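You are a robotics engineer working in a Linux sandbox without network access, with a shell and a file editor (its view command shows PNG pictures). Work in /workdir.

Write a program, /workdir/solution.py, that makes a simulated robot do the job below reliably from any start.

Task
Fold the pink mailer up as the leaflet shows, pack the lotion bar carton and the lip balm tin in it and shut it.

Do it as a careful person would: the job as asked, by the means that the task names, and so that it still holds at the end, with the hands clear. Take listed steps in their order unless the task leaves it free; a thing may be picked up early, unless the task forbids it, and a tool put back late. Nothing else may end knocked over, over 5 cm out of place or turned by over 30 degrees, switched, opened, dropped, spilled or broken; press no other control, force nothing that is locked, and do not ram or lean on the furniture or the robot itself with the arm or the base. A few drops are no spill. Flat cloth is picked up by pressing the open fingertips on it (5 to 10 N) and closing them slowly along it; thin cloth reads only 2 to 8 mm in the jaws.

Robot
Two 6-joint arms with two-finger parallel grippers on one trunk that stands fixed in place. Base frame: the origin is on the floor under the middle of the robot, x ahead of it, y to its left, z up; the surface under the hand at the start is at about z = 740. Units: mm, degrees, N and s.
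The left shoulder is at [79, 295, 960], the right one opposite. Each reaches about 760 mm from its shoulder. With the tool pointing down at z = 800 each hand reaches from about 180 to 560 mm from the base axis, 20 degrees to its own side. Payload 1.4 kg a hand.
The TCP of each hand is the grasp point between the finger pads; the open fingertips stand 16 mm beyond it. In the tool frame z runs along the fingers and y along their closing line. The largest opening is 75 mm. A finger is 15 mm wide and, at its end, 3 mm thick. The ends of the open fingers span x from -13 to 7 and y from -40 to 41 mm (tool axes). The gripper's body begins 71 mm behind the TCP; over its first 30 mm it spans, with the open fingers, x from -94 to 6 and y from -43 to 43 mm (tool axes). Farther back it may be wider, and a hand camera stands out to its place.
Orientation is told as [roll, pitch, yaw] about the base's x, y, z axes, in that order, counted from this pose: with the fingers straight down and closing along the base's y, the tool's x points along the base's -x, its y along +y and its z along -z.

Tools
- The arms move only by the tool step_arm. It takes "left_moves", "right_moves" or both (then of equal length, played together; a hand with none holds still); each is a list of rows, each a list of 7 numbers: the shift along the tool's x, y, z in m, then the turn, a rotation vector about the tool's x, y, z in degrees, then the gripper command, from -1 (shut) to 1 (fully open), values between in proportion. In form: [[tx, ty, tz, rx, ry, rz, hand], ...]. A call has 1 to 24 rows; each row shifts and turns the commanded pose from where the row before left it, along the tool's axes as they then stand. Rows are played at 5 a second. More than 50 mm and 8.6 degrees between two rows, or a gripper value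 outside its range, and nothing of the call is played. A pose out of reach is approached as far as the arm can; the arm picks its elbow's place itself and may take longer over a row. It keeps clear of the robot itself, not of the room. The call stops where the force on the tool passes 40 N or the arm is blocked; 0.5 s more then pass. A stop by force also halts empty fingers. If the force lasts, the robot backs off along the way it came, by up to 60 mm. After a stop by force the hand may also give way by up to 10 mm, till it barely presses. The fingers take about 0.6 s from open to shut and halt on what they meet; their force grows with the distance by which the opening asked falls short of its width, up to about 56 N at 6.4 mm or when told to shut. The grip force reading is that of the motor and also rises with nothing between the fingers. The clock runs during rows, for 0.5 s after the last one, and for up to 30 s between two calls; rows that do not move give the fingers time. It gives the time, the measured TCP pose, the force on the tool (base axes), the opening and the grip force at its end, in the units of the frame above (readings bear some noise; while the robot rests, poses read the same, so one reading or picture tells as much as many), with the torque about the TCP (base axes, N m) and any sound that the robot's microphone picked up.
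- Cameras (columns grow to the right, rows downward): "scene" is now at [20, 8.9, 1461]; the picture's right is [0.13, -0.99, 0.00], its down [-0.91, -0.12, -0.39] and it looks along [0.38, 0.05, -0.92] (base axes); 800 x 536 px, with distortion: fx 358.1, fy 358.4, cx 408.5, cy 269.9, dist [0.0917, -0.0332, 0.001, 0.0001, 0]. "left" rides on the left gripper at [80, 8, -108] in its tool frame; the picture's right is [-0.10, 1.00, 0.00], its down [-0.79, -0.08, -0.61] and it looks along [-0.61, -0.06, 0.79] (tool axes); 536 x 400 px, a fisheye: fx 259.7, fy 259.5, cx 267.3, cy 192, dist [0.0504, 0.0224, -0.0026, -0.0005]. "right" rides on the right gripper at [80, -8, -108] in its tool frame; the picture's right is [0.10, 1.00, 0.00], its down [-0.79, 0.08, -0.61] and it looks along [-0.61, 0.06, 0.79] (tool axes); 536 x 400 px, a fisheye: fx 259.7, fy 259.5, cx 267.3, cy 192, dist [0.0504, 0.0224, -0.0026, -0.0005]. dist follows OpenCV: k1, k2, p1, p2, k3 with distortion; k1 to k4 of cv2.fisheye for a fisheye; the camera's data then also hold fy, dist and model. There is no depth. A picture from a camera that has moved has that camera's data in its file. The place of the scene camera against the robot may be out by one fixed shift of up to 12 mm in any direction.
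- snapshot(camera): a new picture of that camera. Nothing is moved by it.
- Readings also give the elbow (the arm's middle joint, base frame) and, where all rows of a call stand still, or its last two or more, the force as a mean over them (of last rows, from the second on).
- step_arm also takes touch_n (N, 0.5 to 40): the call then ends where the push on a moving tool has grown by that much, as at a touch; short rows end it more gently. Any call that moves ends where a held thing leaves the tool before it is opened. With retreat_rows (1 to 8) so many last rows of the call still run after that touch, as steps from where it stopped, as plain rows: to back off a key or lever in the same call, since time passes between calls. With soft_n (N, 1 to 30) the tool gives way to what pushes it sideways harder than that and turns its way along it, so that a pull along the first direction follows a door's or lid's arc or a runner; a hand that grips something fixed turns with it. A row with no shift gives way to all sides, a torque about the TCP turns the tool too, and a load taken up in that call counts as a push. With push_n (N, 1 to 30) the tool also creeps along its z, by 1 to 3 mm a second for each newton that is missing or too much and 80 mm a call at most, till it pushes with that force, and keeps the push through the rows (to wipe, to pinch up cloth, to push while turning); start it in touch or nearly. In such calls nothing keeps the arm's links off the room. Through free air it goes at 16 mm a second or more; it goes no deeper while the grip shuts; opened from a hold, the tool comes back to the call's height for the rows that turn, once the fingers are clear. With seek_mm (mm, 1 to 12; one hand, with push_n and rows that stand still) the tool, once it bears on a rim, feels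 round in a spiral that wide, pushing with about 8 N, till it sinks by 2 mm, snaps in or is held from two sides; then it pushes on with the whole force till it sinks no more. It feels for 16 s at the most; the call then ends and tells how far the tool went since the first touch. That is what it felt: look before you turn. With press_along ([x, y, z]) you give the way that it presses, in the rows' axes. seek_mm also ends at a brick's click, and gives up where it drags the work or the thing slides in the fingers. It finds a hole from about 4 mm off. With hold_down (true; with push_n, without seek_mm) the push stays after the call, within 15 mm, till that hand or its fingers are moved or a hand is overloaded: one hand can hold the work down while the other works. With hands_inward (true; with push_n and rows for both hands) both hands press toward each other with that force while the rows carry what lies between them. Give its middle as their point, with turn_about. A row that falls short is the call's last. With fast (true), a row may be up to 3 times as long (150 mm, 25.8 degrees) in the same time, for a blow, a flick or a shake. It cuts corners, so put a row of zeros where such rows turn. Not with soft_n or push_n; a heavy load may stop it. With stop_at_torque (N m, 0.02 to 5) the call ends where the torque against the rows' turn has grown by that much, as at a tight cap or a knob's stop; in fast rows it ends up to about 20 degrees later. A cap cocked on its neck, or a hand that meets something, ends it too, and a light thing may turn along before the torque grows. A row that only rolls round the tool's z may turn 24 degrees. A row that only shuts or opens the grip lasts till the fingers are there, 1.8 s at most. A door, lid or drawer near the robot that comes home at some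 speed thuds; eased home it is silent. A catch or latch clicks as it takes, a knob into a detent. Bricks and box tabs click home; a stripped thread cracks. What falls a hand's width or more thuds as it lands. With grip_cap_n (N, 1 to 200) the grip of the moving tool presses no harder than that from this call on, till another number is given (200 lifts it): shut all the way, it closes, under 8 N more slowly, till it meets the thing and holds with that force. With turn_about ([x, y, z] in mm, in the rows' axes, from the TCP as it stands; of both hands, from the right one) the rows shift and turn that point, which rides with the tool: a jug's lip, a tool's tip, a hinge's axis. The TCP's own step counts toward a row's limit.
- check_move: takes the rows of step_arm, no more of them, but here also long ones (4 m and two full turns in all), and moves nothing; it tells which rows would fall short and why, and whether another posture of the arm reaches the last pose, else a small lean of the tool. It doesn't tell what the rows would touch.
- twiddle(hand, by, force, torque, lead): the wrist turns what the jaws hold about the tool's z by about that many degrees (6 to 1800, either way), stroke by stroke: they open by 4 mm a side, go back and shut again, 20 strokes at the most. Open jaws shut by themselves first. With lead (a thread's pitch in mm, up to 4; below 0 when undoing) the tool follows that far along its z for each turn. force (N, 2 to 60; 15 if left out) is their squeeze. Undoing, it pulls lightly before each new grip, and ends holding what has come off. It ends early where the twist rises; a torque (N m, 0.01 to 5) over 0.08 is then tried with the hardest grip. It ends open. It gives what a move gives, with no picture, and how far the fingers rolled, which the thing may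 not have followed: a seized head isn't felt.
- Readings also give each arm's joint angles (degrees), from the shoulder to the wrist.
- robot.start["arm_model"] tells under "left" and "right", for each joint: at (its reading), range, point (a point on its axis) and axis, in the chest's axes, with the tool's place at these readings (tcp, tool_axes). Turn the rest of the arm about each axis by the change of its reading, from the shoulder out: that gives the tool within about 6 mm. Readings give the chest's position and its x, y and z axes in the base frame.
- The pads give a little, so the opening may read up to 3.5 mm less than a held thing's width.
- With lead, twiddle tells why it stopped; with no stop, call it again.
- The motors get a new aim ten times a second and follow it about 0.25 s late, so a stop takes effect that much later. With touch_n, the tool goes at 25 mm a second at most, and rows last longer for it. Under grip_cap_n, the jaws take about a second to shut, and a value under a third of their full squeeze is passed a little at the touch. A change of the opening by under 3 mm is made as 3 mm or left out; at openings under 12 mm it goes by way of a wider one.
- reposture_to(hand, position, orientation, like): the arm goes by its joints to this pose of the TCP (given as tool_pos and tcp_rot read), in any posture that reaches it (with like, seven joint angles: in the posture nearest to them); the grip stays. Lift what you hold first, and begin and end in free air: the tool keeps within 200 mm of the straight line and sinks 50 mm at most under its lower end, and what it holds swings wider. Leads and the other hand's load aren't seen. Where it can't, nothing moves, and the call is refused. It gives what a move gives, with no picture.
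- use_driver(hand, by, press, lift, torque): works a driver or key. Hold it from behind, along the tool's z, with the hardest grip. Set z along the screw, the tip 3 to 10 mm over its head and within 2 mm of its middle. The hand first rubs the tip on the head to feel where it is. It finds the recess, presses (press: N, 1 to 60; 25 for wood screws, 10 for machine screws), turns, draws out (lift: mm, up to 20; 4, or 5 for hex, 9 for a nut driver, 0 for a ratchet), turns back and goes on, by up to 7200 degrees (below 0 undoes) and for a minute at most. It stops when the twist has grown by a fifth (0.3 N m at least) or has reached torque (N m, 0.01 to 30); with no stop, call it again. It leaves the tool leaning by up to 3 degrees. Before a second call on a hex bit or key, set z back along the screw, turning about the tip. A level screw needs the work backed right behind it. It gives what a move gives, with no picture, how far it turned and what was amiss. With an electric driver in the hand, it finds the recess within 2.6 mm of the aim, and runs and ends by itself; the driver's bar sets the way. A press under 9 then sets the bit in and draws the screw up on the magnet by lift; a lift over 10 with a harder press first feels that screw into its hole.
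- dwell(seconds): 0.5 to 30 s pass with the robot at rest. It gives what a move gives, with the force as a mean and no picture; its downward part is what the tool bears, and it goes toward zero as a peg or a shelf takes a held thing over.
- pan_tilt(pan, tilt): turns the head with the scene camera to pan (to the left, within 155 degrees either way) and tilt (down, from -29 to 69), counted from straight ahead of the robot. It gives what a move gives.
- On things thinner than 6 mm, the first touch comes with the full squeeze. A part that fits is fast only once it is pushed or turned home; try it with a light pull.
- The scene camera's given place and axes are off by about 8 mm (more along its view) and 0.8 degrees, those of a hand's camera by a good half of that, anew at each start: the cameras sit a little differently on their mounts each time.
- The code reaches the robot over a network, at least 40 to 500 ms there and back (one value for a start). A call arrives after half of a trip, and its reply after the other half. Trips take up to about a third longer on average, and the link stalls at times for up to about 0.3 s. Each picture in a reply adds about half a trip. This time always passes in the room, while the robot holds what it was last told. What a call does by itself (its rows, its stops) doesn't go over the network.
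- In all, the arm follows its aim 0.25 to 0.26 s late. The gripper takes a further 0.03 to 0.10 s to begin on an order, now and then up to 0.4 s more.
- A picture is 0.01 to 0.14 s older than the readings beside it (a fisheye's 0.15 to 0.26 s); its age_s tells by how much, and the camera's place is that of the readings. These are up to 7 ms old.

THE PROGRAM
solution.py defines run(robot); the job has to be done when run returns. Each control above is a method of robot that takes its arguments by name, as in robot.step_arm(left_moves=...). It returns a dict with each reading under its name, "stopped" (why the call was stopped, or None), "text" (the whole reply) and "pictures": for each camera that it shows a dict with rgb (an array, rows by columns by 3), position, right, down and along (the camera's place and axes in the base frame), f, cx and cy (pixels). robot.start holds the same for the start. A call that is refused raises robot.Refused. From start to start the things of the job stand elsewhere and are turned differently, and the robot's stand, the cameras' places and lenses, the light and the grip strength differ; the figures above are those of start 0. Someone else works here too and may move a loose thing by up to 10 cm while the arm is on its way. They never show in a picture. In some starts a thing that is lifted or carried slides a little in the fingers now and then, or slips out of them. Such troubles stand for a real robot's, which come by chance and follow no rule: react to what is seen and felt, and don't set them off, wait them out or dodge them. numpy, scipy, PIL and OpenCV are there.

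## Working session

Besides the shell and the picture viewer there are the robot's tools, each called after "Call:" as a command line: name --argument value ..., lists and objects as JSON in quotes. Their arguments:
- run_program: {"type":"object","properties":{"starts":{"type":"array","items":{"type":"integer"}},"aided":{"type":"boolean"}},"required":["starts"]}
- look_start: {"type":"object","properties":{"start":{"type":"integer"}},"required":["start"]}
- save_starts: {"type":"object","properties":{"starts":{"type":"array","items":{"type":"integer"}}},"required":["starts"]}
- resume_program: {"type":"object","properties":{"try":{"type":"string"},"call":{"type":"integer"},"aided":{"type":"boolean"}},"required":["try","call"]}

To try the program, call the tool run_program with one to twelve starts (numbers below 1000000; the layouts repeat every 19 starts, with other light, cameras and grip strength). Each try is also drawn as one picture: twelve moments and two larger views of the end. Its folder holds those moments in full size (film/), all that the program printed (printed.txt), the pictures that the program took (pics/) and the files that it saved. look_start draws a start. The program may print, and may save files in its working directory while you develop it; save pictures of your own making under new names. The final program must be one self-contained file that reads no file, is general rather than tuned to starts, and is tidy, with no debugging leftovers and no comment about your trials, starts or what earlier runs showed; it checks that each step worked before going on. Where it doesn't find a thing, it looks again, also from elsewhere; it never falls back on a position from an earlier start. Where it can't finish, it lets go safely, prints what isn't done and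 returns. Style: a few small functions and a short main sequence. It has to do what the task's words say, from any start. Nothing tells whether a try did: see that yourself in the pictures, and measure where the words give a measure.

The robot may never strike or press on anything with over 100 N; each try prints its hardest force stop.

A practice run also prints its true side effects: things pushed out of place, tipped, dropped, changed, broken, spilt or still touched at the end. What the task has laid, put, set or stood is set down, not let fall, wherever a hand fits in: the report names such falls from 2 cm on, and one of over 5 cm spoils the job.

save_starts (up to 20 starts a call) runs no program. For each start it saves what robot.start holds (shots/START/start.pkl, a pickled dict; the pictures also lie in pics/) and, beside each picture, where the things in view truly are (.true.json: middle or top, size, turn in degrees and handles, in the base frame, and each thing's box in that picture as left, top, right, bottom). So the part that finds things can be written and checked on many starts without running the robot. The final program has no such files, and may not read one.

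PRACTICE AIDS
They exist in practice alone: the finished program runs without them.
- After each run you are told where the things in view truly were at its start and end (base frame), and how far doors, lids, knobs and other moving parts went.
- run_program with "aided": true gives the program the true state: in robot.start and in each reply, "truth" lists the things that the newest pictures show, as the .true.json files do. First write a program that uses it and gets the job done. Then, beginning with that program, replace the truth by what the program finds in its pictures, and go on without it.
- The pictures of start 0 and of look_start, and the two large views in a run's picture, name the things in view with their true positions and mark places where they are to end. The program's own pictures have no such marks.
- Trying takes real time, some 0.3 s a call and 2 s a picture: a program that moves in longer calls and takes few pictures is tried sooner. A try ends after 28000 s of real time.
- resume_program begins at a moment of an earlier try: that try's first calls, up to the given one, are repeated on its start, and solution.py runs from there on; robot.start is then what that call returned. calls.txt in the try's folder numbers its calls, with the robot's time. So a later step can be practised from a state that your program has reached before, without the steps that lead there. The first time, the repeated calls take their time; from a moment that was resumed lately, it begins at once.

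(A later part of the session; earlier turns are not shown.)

```bash
cd /workdir; ls; ls src dev; wc -l src/* dev/*.py; cat src/a_geom.py src/b_arm.py
```

```text
dev
pics
runs
shots
solution.py
src
start0
dev:
__pycache__
bot0.py
cal0.py
exp_crease.py
fr0.py
kin.py
lib.py
obs3.pkl
preview.py
rect.png
sheet.py
tips0.py
vis0.py

src:
a_geom.py
b_arm.py
c2_box.py
c_view.py
d_cal.py
e_fold.py
   98 src/a_geom.py
  206 src/b_arm.py
   61 src/c2_box.py
  152 src/c_view.py
   73 src/d_cal.py
   44 src/e_fold.py
   34 dev/bot0.py
   30 dev/cal0.py
   27 dev/exp_crease.py
   19 dev/fr0.py
   66 dev/kin.py
   95 dev/lib.py
  110 dev/preview.py
   14 dev/sheet.py
   24 dev/tips0.py
   39 dev/vis0.py
 1092 total
import re

import cv2
import numpy as np
from scipy.ndimage import map_coordinates
from scipy.optimize import least_squares
from scipy.spatial.transform import Rotation

inv, norm = np.linalg.inv, np.linalg.norm

# ---------------------------------------------------------------- geometry (mm, degrees)

TABLE = 740.0
SIDE = {"left": 1, "right": -1}
OTHER = {"left": "right", "right": "left"}
DOWN = np.diag([-1.0, 1.0, -1.0])
TIP = np.array([2.0, 0.0, 16.0])  # middle of the fingers' ends in the tool frame
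LIMITS = np.array([[-148, 173], [-88, 118], [2, 175], [-88, 88], [2, 178], [-118, 118.0]])


def rot(x=0.0, y=0.0, z=0.0):
    """Matrix of a rotation vector."""
    return cv2.Rodrigues(np.radians([float(x), float(y), float(z)]))[0]


def rotvec(R):
    return Rotation.from_matrix(R[:3, :3]).as_rotvec(degrees=True)


def pose(p=(0, 0, 0), R=np.eye(3)):
    T = np.eye(4)
    T[:3, :3], T[:3, 3] = R, p
    return T


def twist(x):
    return pose(x[:3], rot(*x[3:6]))


def apply(T, points):
    return np.asarray(points, float) @ T[:3, :3].T + T[:3, 3]


def between(A, B, t):
    turn = rot(*(t * rotvec(inv(A) @ B)))
    return pose(A[:3, 3] * (1 - t) + B[:3, 3] * t, A[:3, :3] @ turn)


def unit(v):
    return v / (norm(v, axis=-1, keepdims=True) + 1e-12)


def sin(a):
    return np.sin(np.radians(a))


def cos(a):
    return np.cos(np.radians(a))


def atan2(y, x):
    return np.degrees(np.arctan2(y, x))


def forward(side, q):
    """TCP pose of the ideal arm."""
    s = SIDE[side]
    yaw = rot(z=-s * q[0])
    pitch = rot(y=q[1] + q[2] + q[3] - 180)
    wrist = (rot(y=q[1]) @ [0, 0, 264] + rot(y=q[1] + q[2] - 90) @ [245, 0, 60]
             + pitch @ [0, 0, -74] + [20, 0, 0])
    R = yaw @ pitch @ rot(x=s * (q[4] - 90)) @ rot(z=s * q[5]) @ DOWN
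    return pose([60, 300 * s, 960] + yaw @ wrist + R @ [44, 0, 166.3], R)


def inverse(side, T):
    """Joint angles of the ideal arm; NaN where the pose is too far away."""
    s = SIDE[side]
    wrist = apply(T, [-44, 0, -166.3]) - [60, 300 * s, 960]
    yaw = atan2(wrist[1], wrist[0])
    R = rot(z=-yaw) @ T[:3, :3] @ DOWN
    pitch, roll = atan2(R[0, 2], R[2, 2]), atan2(-R[1, 2], np.hypot(R[1, 0], R[1, 1]))
    x, _, z = rot(z=-yaw) @ wrist - [20, 0, 0] - rot(y=pitch) @ [0, 0, -74]
    fore = np.hypot(245, 60)
    c = (x * x + z * z - 264 ** 2 - fore ** 2) / (2 * 264 * fore)
    if abs(c) > 1:
        return np.full(6, np.nan)
    bend = np.degrees(np.arccos(c))
    q2 = atan2(x, z) - atan2(fore * sin(bend), 264 + fore * c)
    q3 = bend + atan2(60, 245)
    return np.array([-s * yaw, q2, q3, pitch + 180 - q2 - q3, 90 + s * roll, s * atan2(R[1, 0], R[1, 1])])


def weight_torque(q):
    """Rough torque (N m) that the arm's own weight puts on each joint."""
    wrist = -1.2 * sin(q[1] + q[2] + q[3] - 180)
    elbow = 4.9 * sin(q[1] + q[2] - 13.8) + wrist
    return np.array([0, 8.3 * sin(q[1]) + elbow, elbow, wrist, 0, 0])


# ---------------------------------------------------------------- arms

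class Failed(Exception):
    """A step could not be done."""


class Arm:
    """One arm: what it was told, what it reads, and how its true pose differs from that."""

    STIFFNESS = np.radians([80, 80, 80, 10, 10, 10])  # N m per degree
    # errors: 4 joint offsets, 6 of the base, 6 of the camera's mount, 3 of flex, 2 of backlash, 1 of roll
    USUAL = np.r_[np.zeros(16), 0.05, 0.0, 0.4, 0.18, 0.05, 0]
    SPREAD = np.r_[1, 1, 4, 4, 10, 10, 8, 1, 1, 2, 4, 4, 4, 0.5, 0.5, 0.5, 0.04, 0.05, 0.3, 0.1, 0.05, 3]

    def __init__(self, side, start):
        self.side = side
        self.errors = self.USUAL.copy()
        self.drag = np.ones(6)    # friction of each joint, against the usual
        self.droop = np.zeros(6)  # where each joint rests, against its command
        self.way = np.zeros(6)    # the way each joint last went, -1 to 1
        self.force = np.zeros(3)
        self.opening = 75.0
        self.read(start)
        self.sent = self.reading
        self.mount = inv(self.reading) @ camera_pose(start["pictures"][side])
        self.goal = self.where()

    def read(self, reply):
        R = Rotation.from_euler("xyz", reply[self.side + "_tcp_rot"], degrees=True).as_matrix()
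        self.reading = pose(reply[self.side + "_tool_pos"], R @ DOWN)
        self.q = inverse(self.side, self.reading)
        self.width = reply[self.side + "_grip_width"]

    def base(self, errors):
        foot = pose([60, 300 * SIDE[self.side], 960])
        return foot @ twist(errors[4:10]) @ inv(foot)

    @staticmethod
    def joint_error(errors, q, way):
        return (np.r_[0, errors[:4], 0] + np.r_[0, errors[16:19], 0, 0] * weight_torque(q)
                - np.r_[errors[19:21], 0, 0, 0, 0] * way + np.r_[0, 0, 0, 0, 0, errors[21]])

    def true_tool(self, q, way, errors):
        return self.base(errors) @ forward(self.side, q + self.joint_error(errors, q, way))

    def loaded_way(self):
        return np.tanh(5 * (inverse(self.side, self.sent) - self.q))

    def where(self):
        """True pose of the fingers' ends."""
        lag = inverse(self.side, self.sent) + self.droop - self.q
        friction = self.drag * self.usual_friction(self.q)
        flex = 0.085 * (lag - np.clip(lag, -friction, friction))
        return self.true_tool(self.q - flex, self.loaded_way(), self.errors) @ pose(TIP)

    def camera(self):
        return self.where() @ pose(-TIP) @ self.mount @ twist(self.errors[10:16])

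    def joints_for(self, tip):
        """Readings at which the fingers' ends are truly at this pose, backlash aside."""
        q = inverse(self.side, inv(self.base(self.errors)) @ tip @ pose(-TIP))
        return q - self.joint_error(self.errors, q, np.zeros(6))

    def ease(self, tip):
        """How far the joints are from their ends at this pose."""
        q = self.joints_for(tip)
        return np.nan_to_num(np.r_[q - LIMITS[:, 0], LIMITS[:, 1] - q, q[2] - 18].min(), nan=-90)

    def lag(self):
        """From where the fingers' ends are to where they should be."""
        return (self.goal - self.where())[:3, 3]

    @staticmethod
    def usual_friction(q):
        return np.array([0.27, 0.15, 0.25, 0.55, 0.7, 0.52]) + [0, 0.125, 0.13, 0.35, 0, 0] * abs(weight_torque(q))

    def give(self, q, force):
        """Joint offsets that make the soft joints press with this force at the fingers' ends."""
        if not np.any(force):
            return np.zeros(6)
        here = apply(forward(self.side, q), TIP)
        levers = np.array([apply(forward(self.side, q + d), TIP) - here for d in np.eye(6) * 0.1])
        return levers @ force / np.radians(100) / self.STIFFNESS

    def row(self, tip, force, opening, trim=0):
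        """The row that takes the fingers' ends to a true pose, friction allowed for."""
        q = self.joints_for(tip)
        if self.ease(tip) < 0:
            raise Failed("a pose is out of the %s arm's reach" % self.side)
        self.way = np.clip(self.way + (q - self.joints_for(self.goal)) / 0.12, -1, 1)
        lead = 0.92 * self.drag * self.usual_friction(q) + np.r_[self.errors[19:21], 0, 0, 0, 0]
        aim = q + lead * self.way - self.droop + self.give(q, force) + trim
        self.goal, self.force, self.opening = tip, force, opening
        return forward(self.side, np.clip(aim, LIMITS[:, 0] + 0.5, LIMITS[:, 1] - 0.5))


class Body:
    """Both arms and the cameras."""

    def __init__(self, robot):
        self.robot = robot
        self.arms = {side: Arm(side, robot.start) for side in SIDE}
        self.head = np.eye(4)  # error of the scene camera's given pose
        self.sounds = ""

    def __getitem__(self, side):
        return self.arms[side]

    def take(self, reply):
        for arm in self.arms.values():
            arm.read(reply)
        self.reply = reply
        self.sounds += " ".join(line for line in reply["text"].splitlines() if "click" in line)

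    def reposture(self, side, tool):
        """Go to a TCP pose by the joints; afterwards the commanded pose is known exactly."""
        angles = Rotation.from_matrix(tool[:3, :3] @ DOWN).as_euler("xyz", degrees=True)
        self.take(self.robot.reposture_to(hand=side, position=tool[:3, 3].tolist(), orientation=angles.tolist()))
        arm = self[side]
        arm.sent, arm.force = tool, np.zeros(3)
        arm.way, arm.goal = arm.loaded_way(), arm.where()

    def play(self, aims):
        """Send commanded poses: a list of {side: (pose, opening)}."""
        while aims:
            rows, owners = {side: [] for side in aims[0]}, []
            while len(owners) < 24 and sum(owners) < len(aims):
                aim = aims[sum(owners)]
                steps = {side: inv(self[side].sent) @ T for side, (T, _) in aim.items()}
                parts = 1 + int(max(max(norm(D[:3, 3]) / 48, norm(rotvec(D)) / 8.3) for D in steps.values()))
                for side, whole in steps.items():
                    D = between(np.eye(4), whole, 1 / parts)
                    rows[side].append(np.r_[D[:3, 3] / 1000, rotvec(D), min(aim[side][1] / 37.5 - 1, 1)].tolist())
                    self[side].sent = self[side].sent @ D
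                owners.append(parts == 1)
            self.take(self.robot.step_arm(**{side + "_moves": r for side, r in rows.items()}))
            stop = self.reply["stopped"] or ("a row fell short" if "short" in self.reply["text"] else None)
            if stop:
                log("  STOP", stop)  # DEV
                for side in rows:
                    self[side].sent = self[side].reading
                if "left the tool" not in stop:
                    raise Failed("a move ended early: %s" % stop)
                owners = owners[:int(re.search(r"row (\d+)", stop)[1])]
            aims = aims[sum(owners):]

    def move(self, speed=25, rest=1, **paths):
        """Lead the hands through their lists of waypoints together, at so many mm a row."""
        paths = {side: p if isinstance(p, list) else [p] for side, p in paths.items()}
        aims = []
        for k in range(max(map(len, paths.values()))):
            legs = {}
            for side, path in paths.items():
                arm, to = self[side], path[min(k, len(path) - 1)]
                legs[side] = Way(arm.goal, arm.opening, arm.force), to
            count = int(np.ceil(max(a.rows_to(b, speed) for a, b in legs.values())))
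            for t in np.arange(1, count + 1) / count:
                points = {side: a.toward(b, t) for side, (a, b) in legs.items()}
                aims.append({side: (self[side].row(p.tip, p.force, p.opening), p.opening) for side, p in points.items()})
        self.play(aims + aims[-1:] * rest)

    def cap_grip(self, side, force):
        """Set the most force that a hand squeezes with."""
        still = [0, 0, 0, 0, 0, 0, min(self[side].opening / 37.5 - 1, 1)]
        self.take(self.robot.step_arm(**{side + "_moves": [still]}, grip_cap_n=force))

    def settle(self, *sides, within=0.7, tries=4):
        """Work off what friction leaves between the goal and the readings (in free air)."""
        trims = {side: np.zeros(6) for side in sides}
        for _ in range(tries):
            aim = {}
            for side in sides:
                arm = self[side]
                if norm((arm.where() - arm.goal)[:3, 3]) > within:
                    miss = arm.joints_for(arm.goal) - arm.joints_for(arm.where())
                    off = abs(miss) > [0.05, 0.05, 0.06, 0.1, 0.12, 0.3]
                    back = off & (miss * arm.way <= 0)
                    trims[side] = np.where(back, 0, trims[side] + off * (abs(arm.way) == 1) * np.clip(miss, -1, 1))
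                    arm.way = np.where(off, np.sign(miss), arm.way)
                    aim[side] = arm.row(arm.goal, arm.force, arm.opening, trims[side]), arm.opening
            if not aim:
                return
            self.play([aim] * 2)

    def look(self, camera):
        data = self.robot.snapshot(camera=camera)["pictures"][camera]
        return View(data, camera_pose(data) @ self.head if camera == "scene" else self[camera].camera())


class Way:
    """A waypoint: true pose of the fingers' ends, their opening, and the force that they press with."""

    def __init__(self, tip, opening=None, force=(0, 0, 0)):
        self.tip, self.opening, self.force = tip, opening, np.array(force, float)

    def rows_to(self, other, speed):
        D = inv(self.tip) @ other.tip
        gap = 0 if other.opening is None else abs(other.opening - self.opening)
        return max(1, norm(D[:3, 3]) / speed, norm(rotvec(D)) / min(7, 1 + speed / 2),
                   norm(other.force - self.force) / 3, gap / 25)

    def toward(self, other, t):
        opening = self.opening if other.opening is None else self.opening + t * (other.opening - self.opening)
        return Way(between(self.tip, other.tip, t), opening, self.force + t * (other.force - self.force))
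```

```bash
cd /workdir; cat src/c2_box.py src/c_view.py src/d_cal.py src/e_fold.py
```

```text
# ---------------------------------------------------------------- the mailer

def both_halves(half):
    return half + [(x, -y) for x, y in half[::-1]]


# The flat blank: x runs from the front wall to the lid, y to the left, from the middle of the base.
# For each panel: the one it hangs on, a point of the crease, and its outline.
PANELS = {
    "base": (None, (0, 0), both_halves([(51.6, 88.4), (-51.6, 88.4)])),
    "front": ("base", (-51.6, 0), both_halves([(-51.6, 85), (-112, 85), (-112, 11), (-104, 8), (-101, 2)])),
    "back": ("base", (51.6, 0), both_halves([(112.7, 85), (51.6, 85)])),
    "lid": ("back", (112.7, 0), both_halves([(212, 77), (112.7, 77)])),
    "tuck": ("lid", (212, 0), both_halves([(268, 53), (265.3, 63), (258, 70.3), (248, 73), (212, 73)]))}
for name, parent, crease, outline in [
        ("front ear", "front", 85, [(-55, 85), (-60, 133.5), (-94.5, 133.5), (-109, 109), (-111, 85)]),
        ("back ear", "back", 85, [(111, 85), (109, 109), (94.5, 133.5), (60, 133.5), (55, 85)]),
        ("outer", "base", 88.4, [(53.5, 88.4), (53.5, 149.3), (-53.5, 149.3), (-53.5, 88.4)]),
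        ("top", "%s outer", 149.3, [(50, 149.3), (49.5, 156.2), (-49.5, 156.2), (-50, 149.3)]),
        ("inner", "%s top", 156.2, [(49.5, 156.2), (46.5, 215.5), (-46.5, 215.5), (-49.5, 156.2)]),
        ("wing", "lid", 77, [(207, 77), (186.5, 130.5), (157, 130.5), (138, 116.5), (118.5, 92), (114, 77)])]:
    for side, s in SIDE.items():
        PANELS[side + " " + name] = parent.replace("%s", side), (0, s * crease), [(x, s * y) for x, y in outline][::s]


def mirrored(side, T):
    """A pose that is given for the left hand, for either hand."""
    flip = np.diag([1, SIDE[side], 1, 1])
    return flip @ T @ flip


class Mailer:
    """Where the mailer's base lies and how far each crease is folded."""

    def __init__(self, place, angles=None):
        self.place, self.angles = place, dict(angles or dict.fromkeys(PANELS, 0.0))

    def bent(self, angles, place=None):
        return Mailer(self.place if place is None else place, {**self.angles, **angles})

    def frame(self, panel):
        """Takes a panel's points from the middle plane of the flat blank into the room."""
        parent, crease, _ = PANELS[panel]
        if parent is None:
            return self.place @ pose([0, 0, 1.5])
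        point = np.r_[crease, 0]
        turn = rot(*self.angles[panel] * unit(np.cross(point, [0, 0, 1])))
        return self.frame(parent) @ pose(point - turn @ point, turn)

    def way(self, side, panel, point, R, opening=None, force=(0, 0, 0)):
        """A waypoint against a panel, given as for the left hand; the force is in the base's axes."""
        push = self.place[:3, :3] @ (np.array(force) * [1, SIDE[side], 1])
        return Way(self.frame(panel) @ mirrored(side, pose(point, R)), opening, push)

    def touch(self, side, panel, point, R, opening, force=(0, 0, 0)):
        """Like way, but the hand's axes are in those of the base, and the point is for one finger's end."""
        way = self.way(side, "base", -R[:, 1] * (opening / 2 + 1.5 * np.sign(opening)), R, abs(opening), force)
        way.tip[:3, 3] += apply(self.frame(panel), np.array(point) * [1, SIDE[side], 1]) - self.frame("base")[:3, 3]
        return way


# ---------------------------------------------------------------- pictures

def camera_pose(data):
    axes = np.array([data["right"], data["down"], data["along"]]).T
    return pose(data["position"], Rotation.from_matrix(axes).as_matrix())


class View:
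    """A picture with its lens and the pose of its camera."""

    def __init__(self, data, camera):
        self.data, self.camera = data, camera
        self.rgb = cv2.GaussianBlur(np.asarray(data["rgb"], np.float32), (0, 0), 0.8)
        self.pink = (self.rgb[..., 0] - self.rgb[..., 1]) / (self.rgb[..., 0] + 25)
        self.light = self.rgb.max(-1)

    def project(self, points, camera=None):
        x, y, z = np.moveaxis(apply(inv(self.camera if camera is None else camera), points), -1, 0)
        k = self.data["dist"]
        if self.data["model"] == "fisheye":
            r = np.hypot(x, y) + 1e-9
            t = np.arctan2(r, z)
            s = t * np.polyval([k[3], k[2], k[1], k[0], 1], np.minimum(t * t, 2.6)) / r
            a, b = x * s, y * s
        else:
            x, y = x / z, y / z
            r2 = x * x + y * y
            s = np.polyval([k[4], k[1], k[0], 1], np.minimum(r2, 2.5))
            a = x * s + 2 * k[2] * x * y + k[3] * (r2 + 2 * x * x)
            b = y * s + 2 * k[3] * x * y + k[2] * (r2 + 2 * y * y)
        return np.stack([self.data["f"] * a + self.data["cx"], self.data["fy"] * b + self.data["cy"]], -1)


def sample(image, pixels):
    return map_coordinates(image, [pixels[..., 1], pixels[..., 0]], order=1, cval=np.nan)


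# Half of the flat blank's outline. x runs from the front wall to the lid, y to the left.
OUTLINE = [
    [(268, 0), (268, 53), (266.5, 60.7), (262.1, 67.1), (255.7, 71.5), (248, 73), (214, 73)],
    [(206.5, 79), (186.5, 130.5), (157, 130.5), (147, 124), (138, 116.5), (126.5, 104), (118.5, 92), (115, 82)],
    [(111, 87), (109, 109), (94.5, 133.5), (60, 133.5)], [(53.5, 137), (53.5, 148)],
    [(49.5, 152), (46.5, 215.5), (12, 215.5)], [(-12, 215.5), (-46.5, 215.5), (-49.5, 152)],
    [(-53.5, 148), (-53.5, 137)], [(-60, 133.5), (-94.5, 133.5), (-109, 109), (-111, 87)],
    [(-112, 84), (-112, 13)]]


def outline_points():
    """Points along the flat blank's edge and their outward normals."""
    points, normals = [], []
    for line in map(np.array, OUTLINE):
        for a, b in zip(line, line[1:]):
            count, along = max(1, int(norm(b - a) / 5)), unit(b - a)
            for t in (np.arange(count) + 0.5) / count:
                for s in (1, -1):
                    points.append([*(a + t * (b - a)) * [1, s], 2.5])
                    normals.append([along[1], -s * along[0], 0])
    return np.array(points), np.array(normals)


def outline_edges(view, blank, reach):
    """Where the picture shows the flat blank's edge: model points, their pixels, the edge's normals there."""
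    points, normals = outline_points()
    at, out, along = (view.project(apply(blank, points + d)) for d in (0, normals, np.cross([0, 0, 1], normals)))
    across = unit((along - at)[:, ::-1] * [1, -1])
    across *= np.sign((across * (out - at)).sum(1))[:, None]
    steps = np.arange(-reach - 3, reach + 3.1, 0.5)
    lines = at[:, None] + across[:, None] * steps[:, None]
    pink, light = sample(view.pink, lines), np.nan_to_num(sample(view.light, lines))
    clear = np.minimum(light[:, :-12], light[:, 12:]) > 0.4 * np.percentile(light, 85)
    drop = np.nan_to_num((pink[:, 3:-9] - pink[:, 9:-3]) * clear)
    near = abs(np.arange(drop.shape[1]) - drop.argmax(1)[:, None]) < 6
    weights = np.maximum(drop - 0.5 * drop.max(1)[:, None], 0) * near
    shift = weights @ steps[6:-6] / (weights.sum(1) + 1e-9)
    seen = drop.max(1) > 0.035
    return apply(blank, points[seen]), (at + across * shift[:, None])[seen], across[seen]


def edge_misses(view, edges, camera):
    points, pixels, across = edges
    return ((view.project(points, camera) - pixels) * across).sum(1)


def lock_on_blank(view, blank, reaches=(40, 25, 15, 8, 4, 3)):
    """Correct the view's camera pose by the flat blank's outline; gives the edges, or None if they don't fit."""
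    for reach in reaches:
        edges = outline_edges(view, blank, reach)
        fit = least_squares(lambda x: np.r_[edge_misses(view, edges, view.camera @ twist(x)), 0.05 * x],
                            np.zeros(6), loss="cauchy", f_scale=reach / 5)
        view.camera = view.camera @ twist(fit.x)
    return edges if (abs(fit.fun[:-6]) < 0.7).sum() > max(50, 0.6 * len(edges[0])) else None


def top_view(view, height, x=(130, 800), y=(-560, 560), step=2.0):
    """The picture as a map of the level plane at this height, and the place of each of its cells."""
    grid = np.stack(np.meshgrid(np.arange(*x, step), np.arange(*y, step), [height], indexing="ij"), -1)[:, :, 0]
    pixels = view.project(grid).astype(np.float32)
    return cv2.remap(view.rgb, pixels[..., 0], pixels[..., 1], cv2.INTER_LINEAR), grid


def find_blank(view):
    """Pose of the flat blank in a scene picture, or None."""
    image, grid = top_view(view, TABLE + 3, x=(-120, 900), y=(-600, 600), step=4.0)
    pink = np.clip((image[..., 0] - image[..., 1]) / (image[..., 0] + 25), 0, 0.25)
    half = np.concatenate(OUTLINE)
    shape = np.r_[half, half[::-1] * [1, -1]]
    best = 0.5, None
    for yaw in range(-180, 180, 3):
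        stencil = np.zeros((141, 141), np.float32)
        corners = shape @ rot(z=yaw)[:2, :2].T / 4 + 70
        cv2.fillPoly(stencil, [np.round(corners[:, ::-1] * 16).astype(np.int32)], 1, shift=4)
        _, score, _, (col, row) = cv2.minMaxLoc(cv2.matchTemplate(pink, stencil, cv2.TM_CCOEFF_NORMED))
        if score > best[0]:
            best = score, pose([*grid[row + 70, col + 70, :2], TABLE], rot(z=yaw))
    blank = best[1]
    if blank is None:
        return None
    for reach in (8, 4, 3):
        points, pixels, across = outline_edges(view, blank, reach)
        local = apply(inv(blank), points)
        fit = least_squares(lambda x: edge_misses(view, (apply(blank @ slide(x), local), pixels, across), None),
                            np.zeros(3), loss="cauchy", f_scale=reach / 3)
        blank = blank @ slide(fit.x)
    return blank


def slide(x):
    """A shift and a turn on the table."""
    return pose([x[0], x[1], 0], rot(z=x[2]))


FINGER_ENDS = np.array([[6.5, -38.4, 16], [6.5, 38.4, 16]])


def finger_end_pixels(views, mount):
    """Where a hand's camera shows the ends of its open fingers."""
    image = np.percentile([v.rgb[..., 0] for v in views], 70, axis=0)
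    found = []
    for end in FINGER_ENDS:
        at, behind = views[0].project([end, end - [4, 0, 20]], mount)
        along = unit(at - behind)
        across = along[::-1] * [-1, 1]
        a, b = np.meshgrid(np.arange(-45, 35, 0.25), np.arange(-35, 35, 0.25), indexing="ij")
        patch = sample(image, at + a[..., None] * along + b[..., None] * across)
        dark = patch < np.percentile(patch, [2, 65]).mean()
        labels = cv2.connectedComponents(dark.astype(np.uint8))[1]
        finger = labels == np.bincount(labels[0][dark[0]]).argmax()
        top = a[finger & (finger.sum(1) >= 8)[:, None]].max()
        found.append(at + top * along + b[finger & (a > top - 5)].mean() * across)
    return np.array(found)


# ---------------------------------------------------------------- getting ready

def parked(side):
    return pose([300, 400 * SIDE[side], 930], DOWN)


def hand(heading=0.0, lean=0.0, roll=0.0):
    """Tool axes: the fingers lean from straight down toward the heading and are rolled about themselves."""
    return rot(z=heading) @ rot(y=-lean) @ rot(z=roll) @ DOWN


def locate_blank(body):
    """Find the flat blank with the scene camera, and correct that camera by it."""
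    for pan, tilt in ((0, 62), (0, 50), (20, 60), (-20, 60)):
        body.take(body.robot.pan_tilt(pan=pan, tilt=tilt))
        view = body.look("scene")
        blank = find_blank(view)
        given = view.camera
        if blank is not None and lock_on_blank(view, blank, (6, 4, 3)):
            body.head = body.head @ inv(given) @ view.camera
            return blank
    raise Failed("the flat mailer was not found")


# Poses for the left hand to see the blank from: place against the blank's middle, heading, lean, roll.
SURVEY = [((40, 130, 130), -40, 10, 0), ((60, 150, 70), -80, 35, -10), ((20, 110, 60), -90, 40, 60),
          ((90, 60, 70), -90, 25, 85), ((110, 30, 110), -50, 0, 50), ((70, -30, 70), 20, 20, -30),
          ((20, -70, 90), -45, 25, -25), ((-20, -20, 60), -60, 0, -50), ((-30, 40, 70), -20, 30, -65),
          ((30, 20, 120), -75, 15, 0), ((100, 90, 60), -30, 20, 20), ((40, 60, 50), -130, 20, 80)]


def calibrate(body, side, blank):
    """Learn an arm's errors from its camera's views of the flat blank."""
    arm, s = body[side], SIDE[side]
    shots, rests = [], []
    for (x, y, z), heading, lean, roll in SURVEY:
        tip = pose(blank[:3, 3] + [x, s * y, z], hand(s * heading, lean, s * roll))
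        if arm.ease(tip) < 8:
            continue
        body.move(**{side: Way(tip, 75)}, speed=35, rest=3)
        rests.append((arm.q - inverse(side, arm.sent), arm.way * arm.usual_friction(arm.q), abs(arm.way) == 1))
        view = body.look(side)
        edges = lock_on_blank(view, blank)
        if edges:
            shots.append((view, edges, arm.q, arm.loaded_way()))
            if len(shots) in (1, 3):
                fit_errors(arm, shots)
    if len(shots) < 5:
        raise Failed("the %s hand's camera did not see the mailer well enough" % side)
    fit = fit_errors(arm, shots, finger_end_pixels([shot[0] for shot in shots], arm.mount))
    lag, friction, valid = map(np.array, zip(*rests))
    for j in range(6):
        def misses(x):
            return np.r_[((x[0] - x[1] * friction[:, j] - lag[:, j]) * valid[:, j]), 0.5 * x[0], 0.3 * (x[1] - 1)]
        arm.droop[j], arm.drag[j] = least_squares(misses, [0, 1], loss="soft_l1", f_scale=0.15).x
    log(side, len(shots), np.median(abs(fit.fun)), arm.errors, arm.droop, arm.drag)  # DEV
    body.move(**{side: Way(parked(side))}, speed=40, rest=0)


def fit_errors(arm, shots, ends=None):
    def misses(errors):
        mount = arm.mount @ twist(errors[10:16])
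        parts = [edge_misses(view, edges, arm.true_tool(q, way, errors) @ mount) for view, edges, q, way in shots]
        parts = [0.35 * np.concatenate(parts) * trusted, (errors - arm.USUAL) / arm.SPREAD]
        if ends is not None:
            parts.append(3 * (shots[0][0].project(FINGER_ENDS, mount) - ends).ravel())
        return np.concatenate(parts)
    trusted = np.concatenate([abs(edge_misses(view, edges, None)) < 1 for view, edges, _, _ in shots])
    fit = least_squares(misses, arm.errors, x_scale=arm.SPREAD, max_nfev=12)
    arm.errors = fit.x
    return fit


# ---------------------------------------------------------------- folding

def hold(body, side, box, point, R, opening=60, force=26):
    """Press the mailer's base on the table with both fingertips."""
    x, y = point
    body.move(**{side: [box.way(side, "base", (x, y, z), R, opening) for z in (75, 10)]}, speed=30, rest=0)
    body.move(**{side: [box.way(side, "base", (x, y, 2), R, opening, (0, 0, -f)) for f in (0, force)]}, speed=4)


def let_go(body, side, rise=80):
    arm = body[side]
    body.move(**{side: [Way(arm.goal), Way(pose([0, 0, rise]) @ arm.goal)]}, rest=0)


def sweep(body, side, box, panel, table, step=15):
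    """Push a panel round its crease with a fingertip. The table's rows give, as for the left hand:
    the crease's angle, the most force, the fingertip's place on the panel, the hand's axes, the opening."""
    arm = body[side]
    angles = [row[0] for row in table]
    crease = np.r_[PANELS[panel][1], 0]

    def at(angle, push):
        k = min(np.searchsorted(angles, angle, "right"), len(table) - 1)
        a, b = (box.bent({panel: angle}).touch(side, panel, *row[2:]) for row in table[k - 1:k + 1])
        way = a.toward(b, (angle - angles[k - 1]) / (angles[k] - angles[k - 1]))
        most = np.interp(angle, angles, [row[1] for row in table])
        way.force = box.bent({panel: angle}).frame(panel)[:3, 2] * min(push, most)
        way.box = box.bent({panel: angle})  # DEV
        return way

    angle, push = angles[0], 0.0
    for _ in range(int((angles[-1] - angles[0]) / step) + 8):
        aim = min(angle + step, angles[-1])
        body.move(**{side: at(aim, push)}, speed=6)
        frame = box.bent({panel: aim}).frame(panel)
        lag = frame[:3, 2] @ (arm.goal - arm.where())[:3, 3]
        radius = (np.array(table[-1][2]) * [1, SIDE[side], 0] - crease) @ unit(crease)
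        angle, push = max(angles[0], aim - atan2(lag, radius)), max(0, norm(arm.force) + 0.2 * lag)
        tell(body, "  sweep %d %d f %.1f" % (aim, angle, norm(arm.force)), frame, side)  # DEV
        if angle > angles[-1] - 3:
            return True
    return False
```

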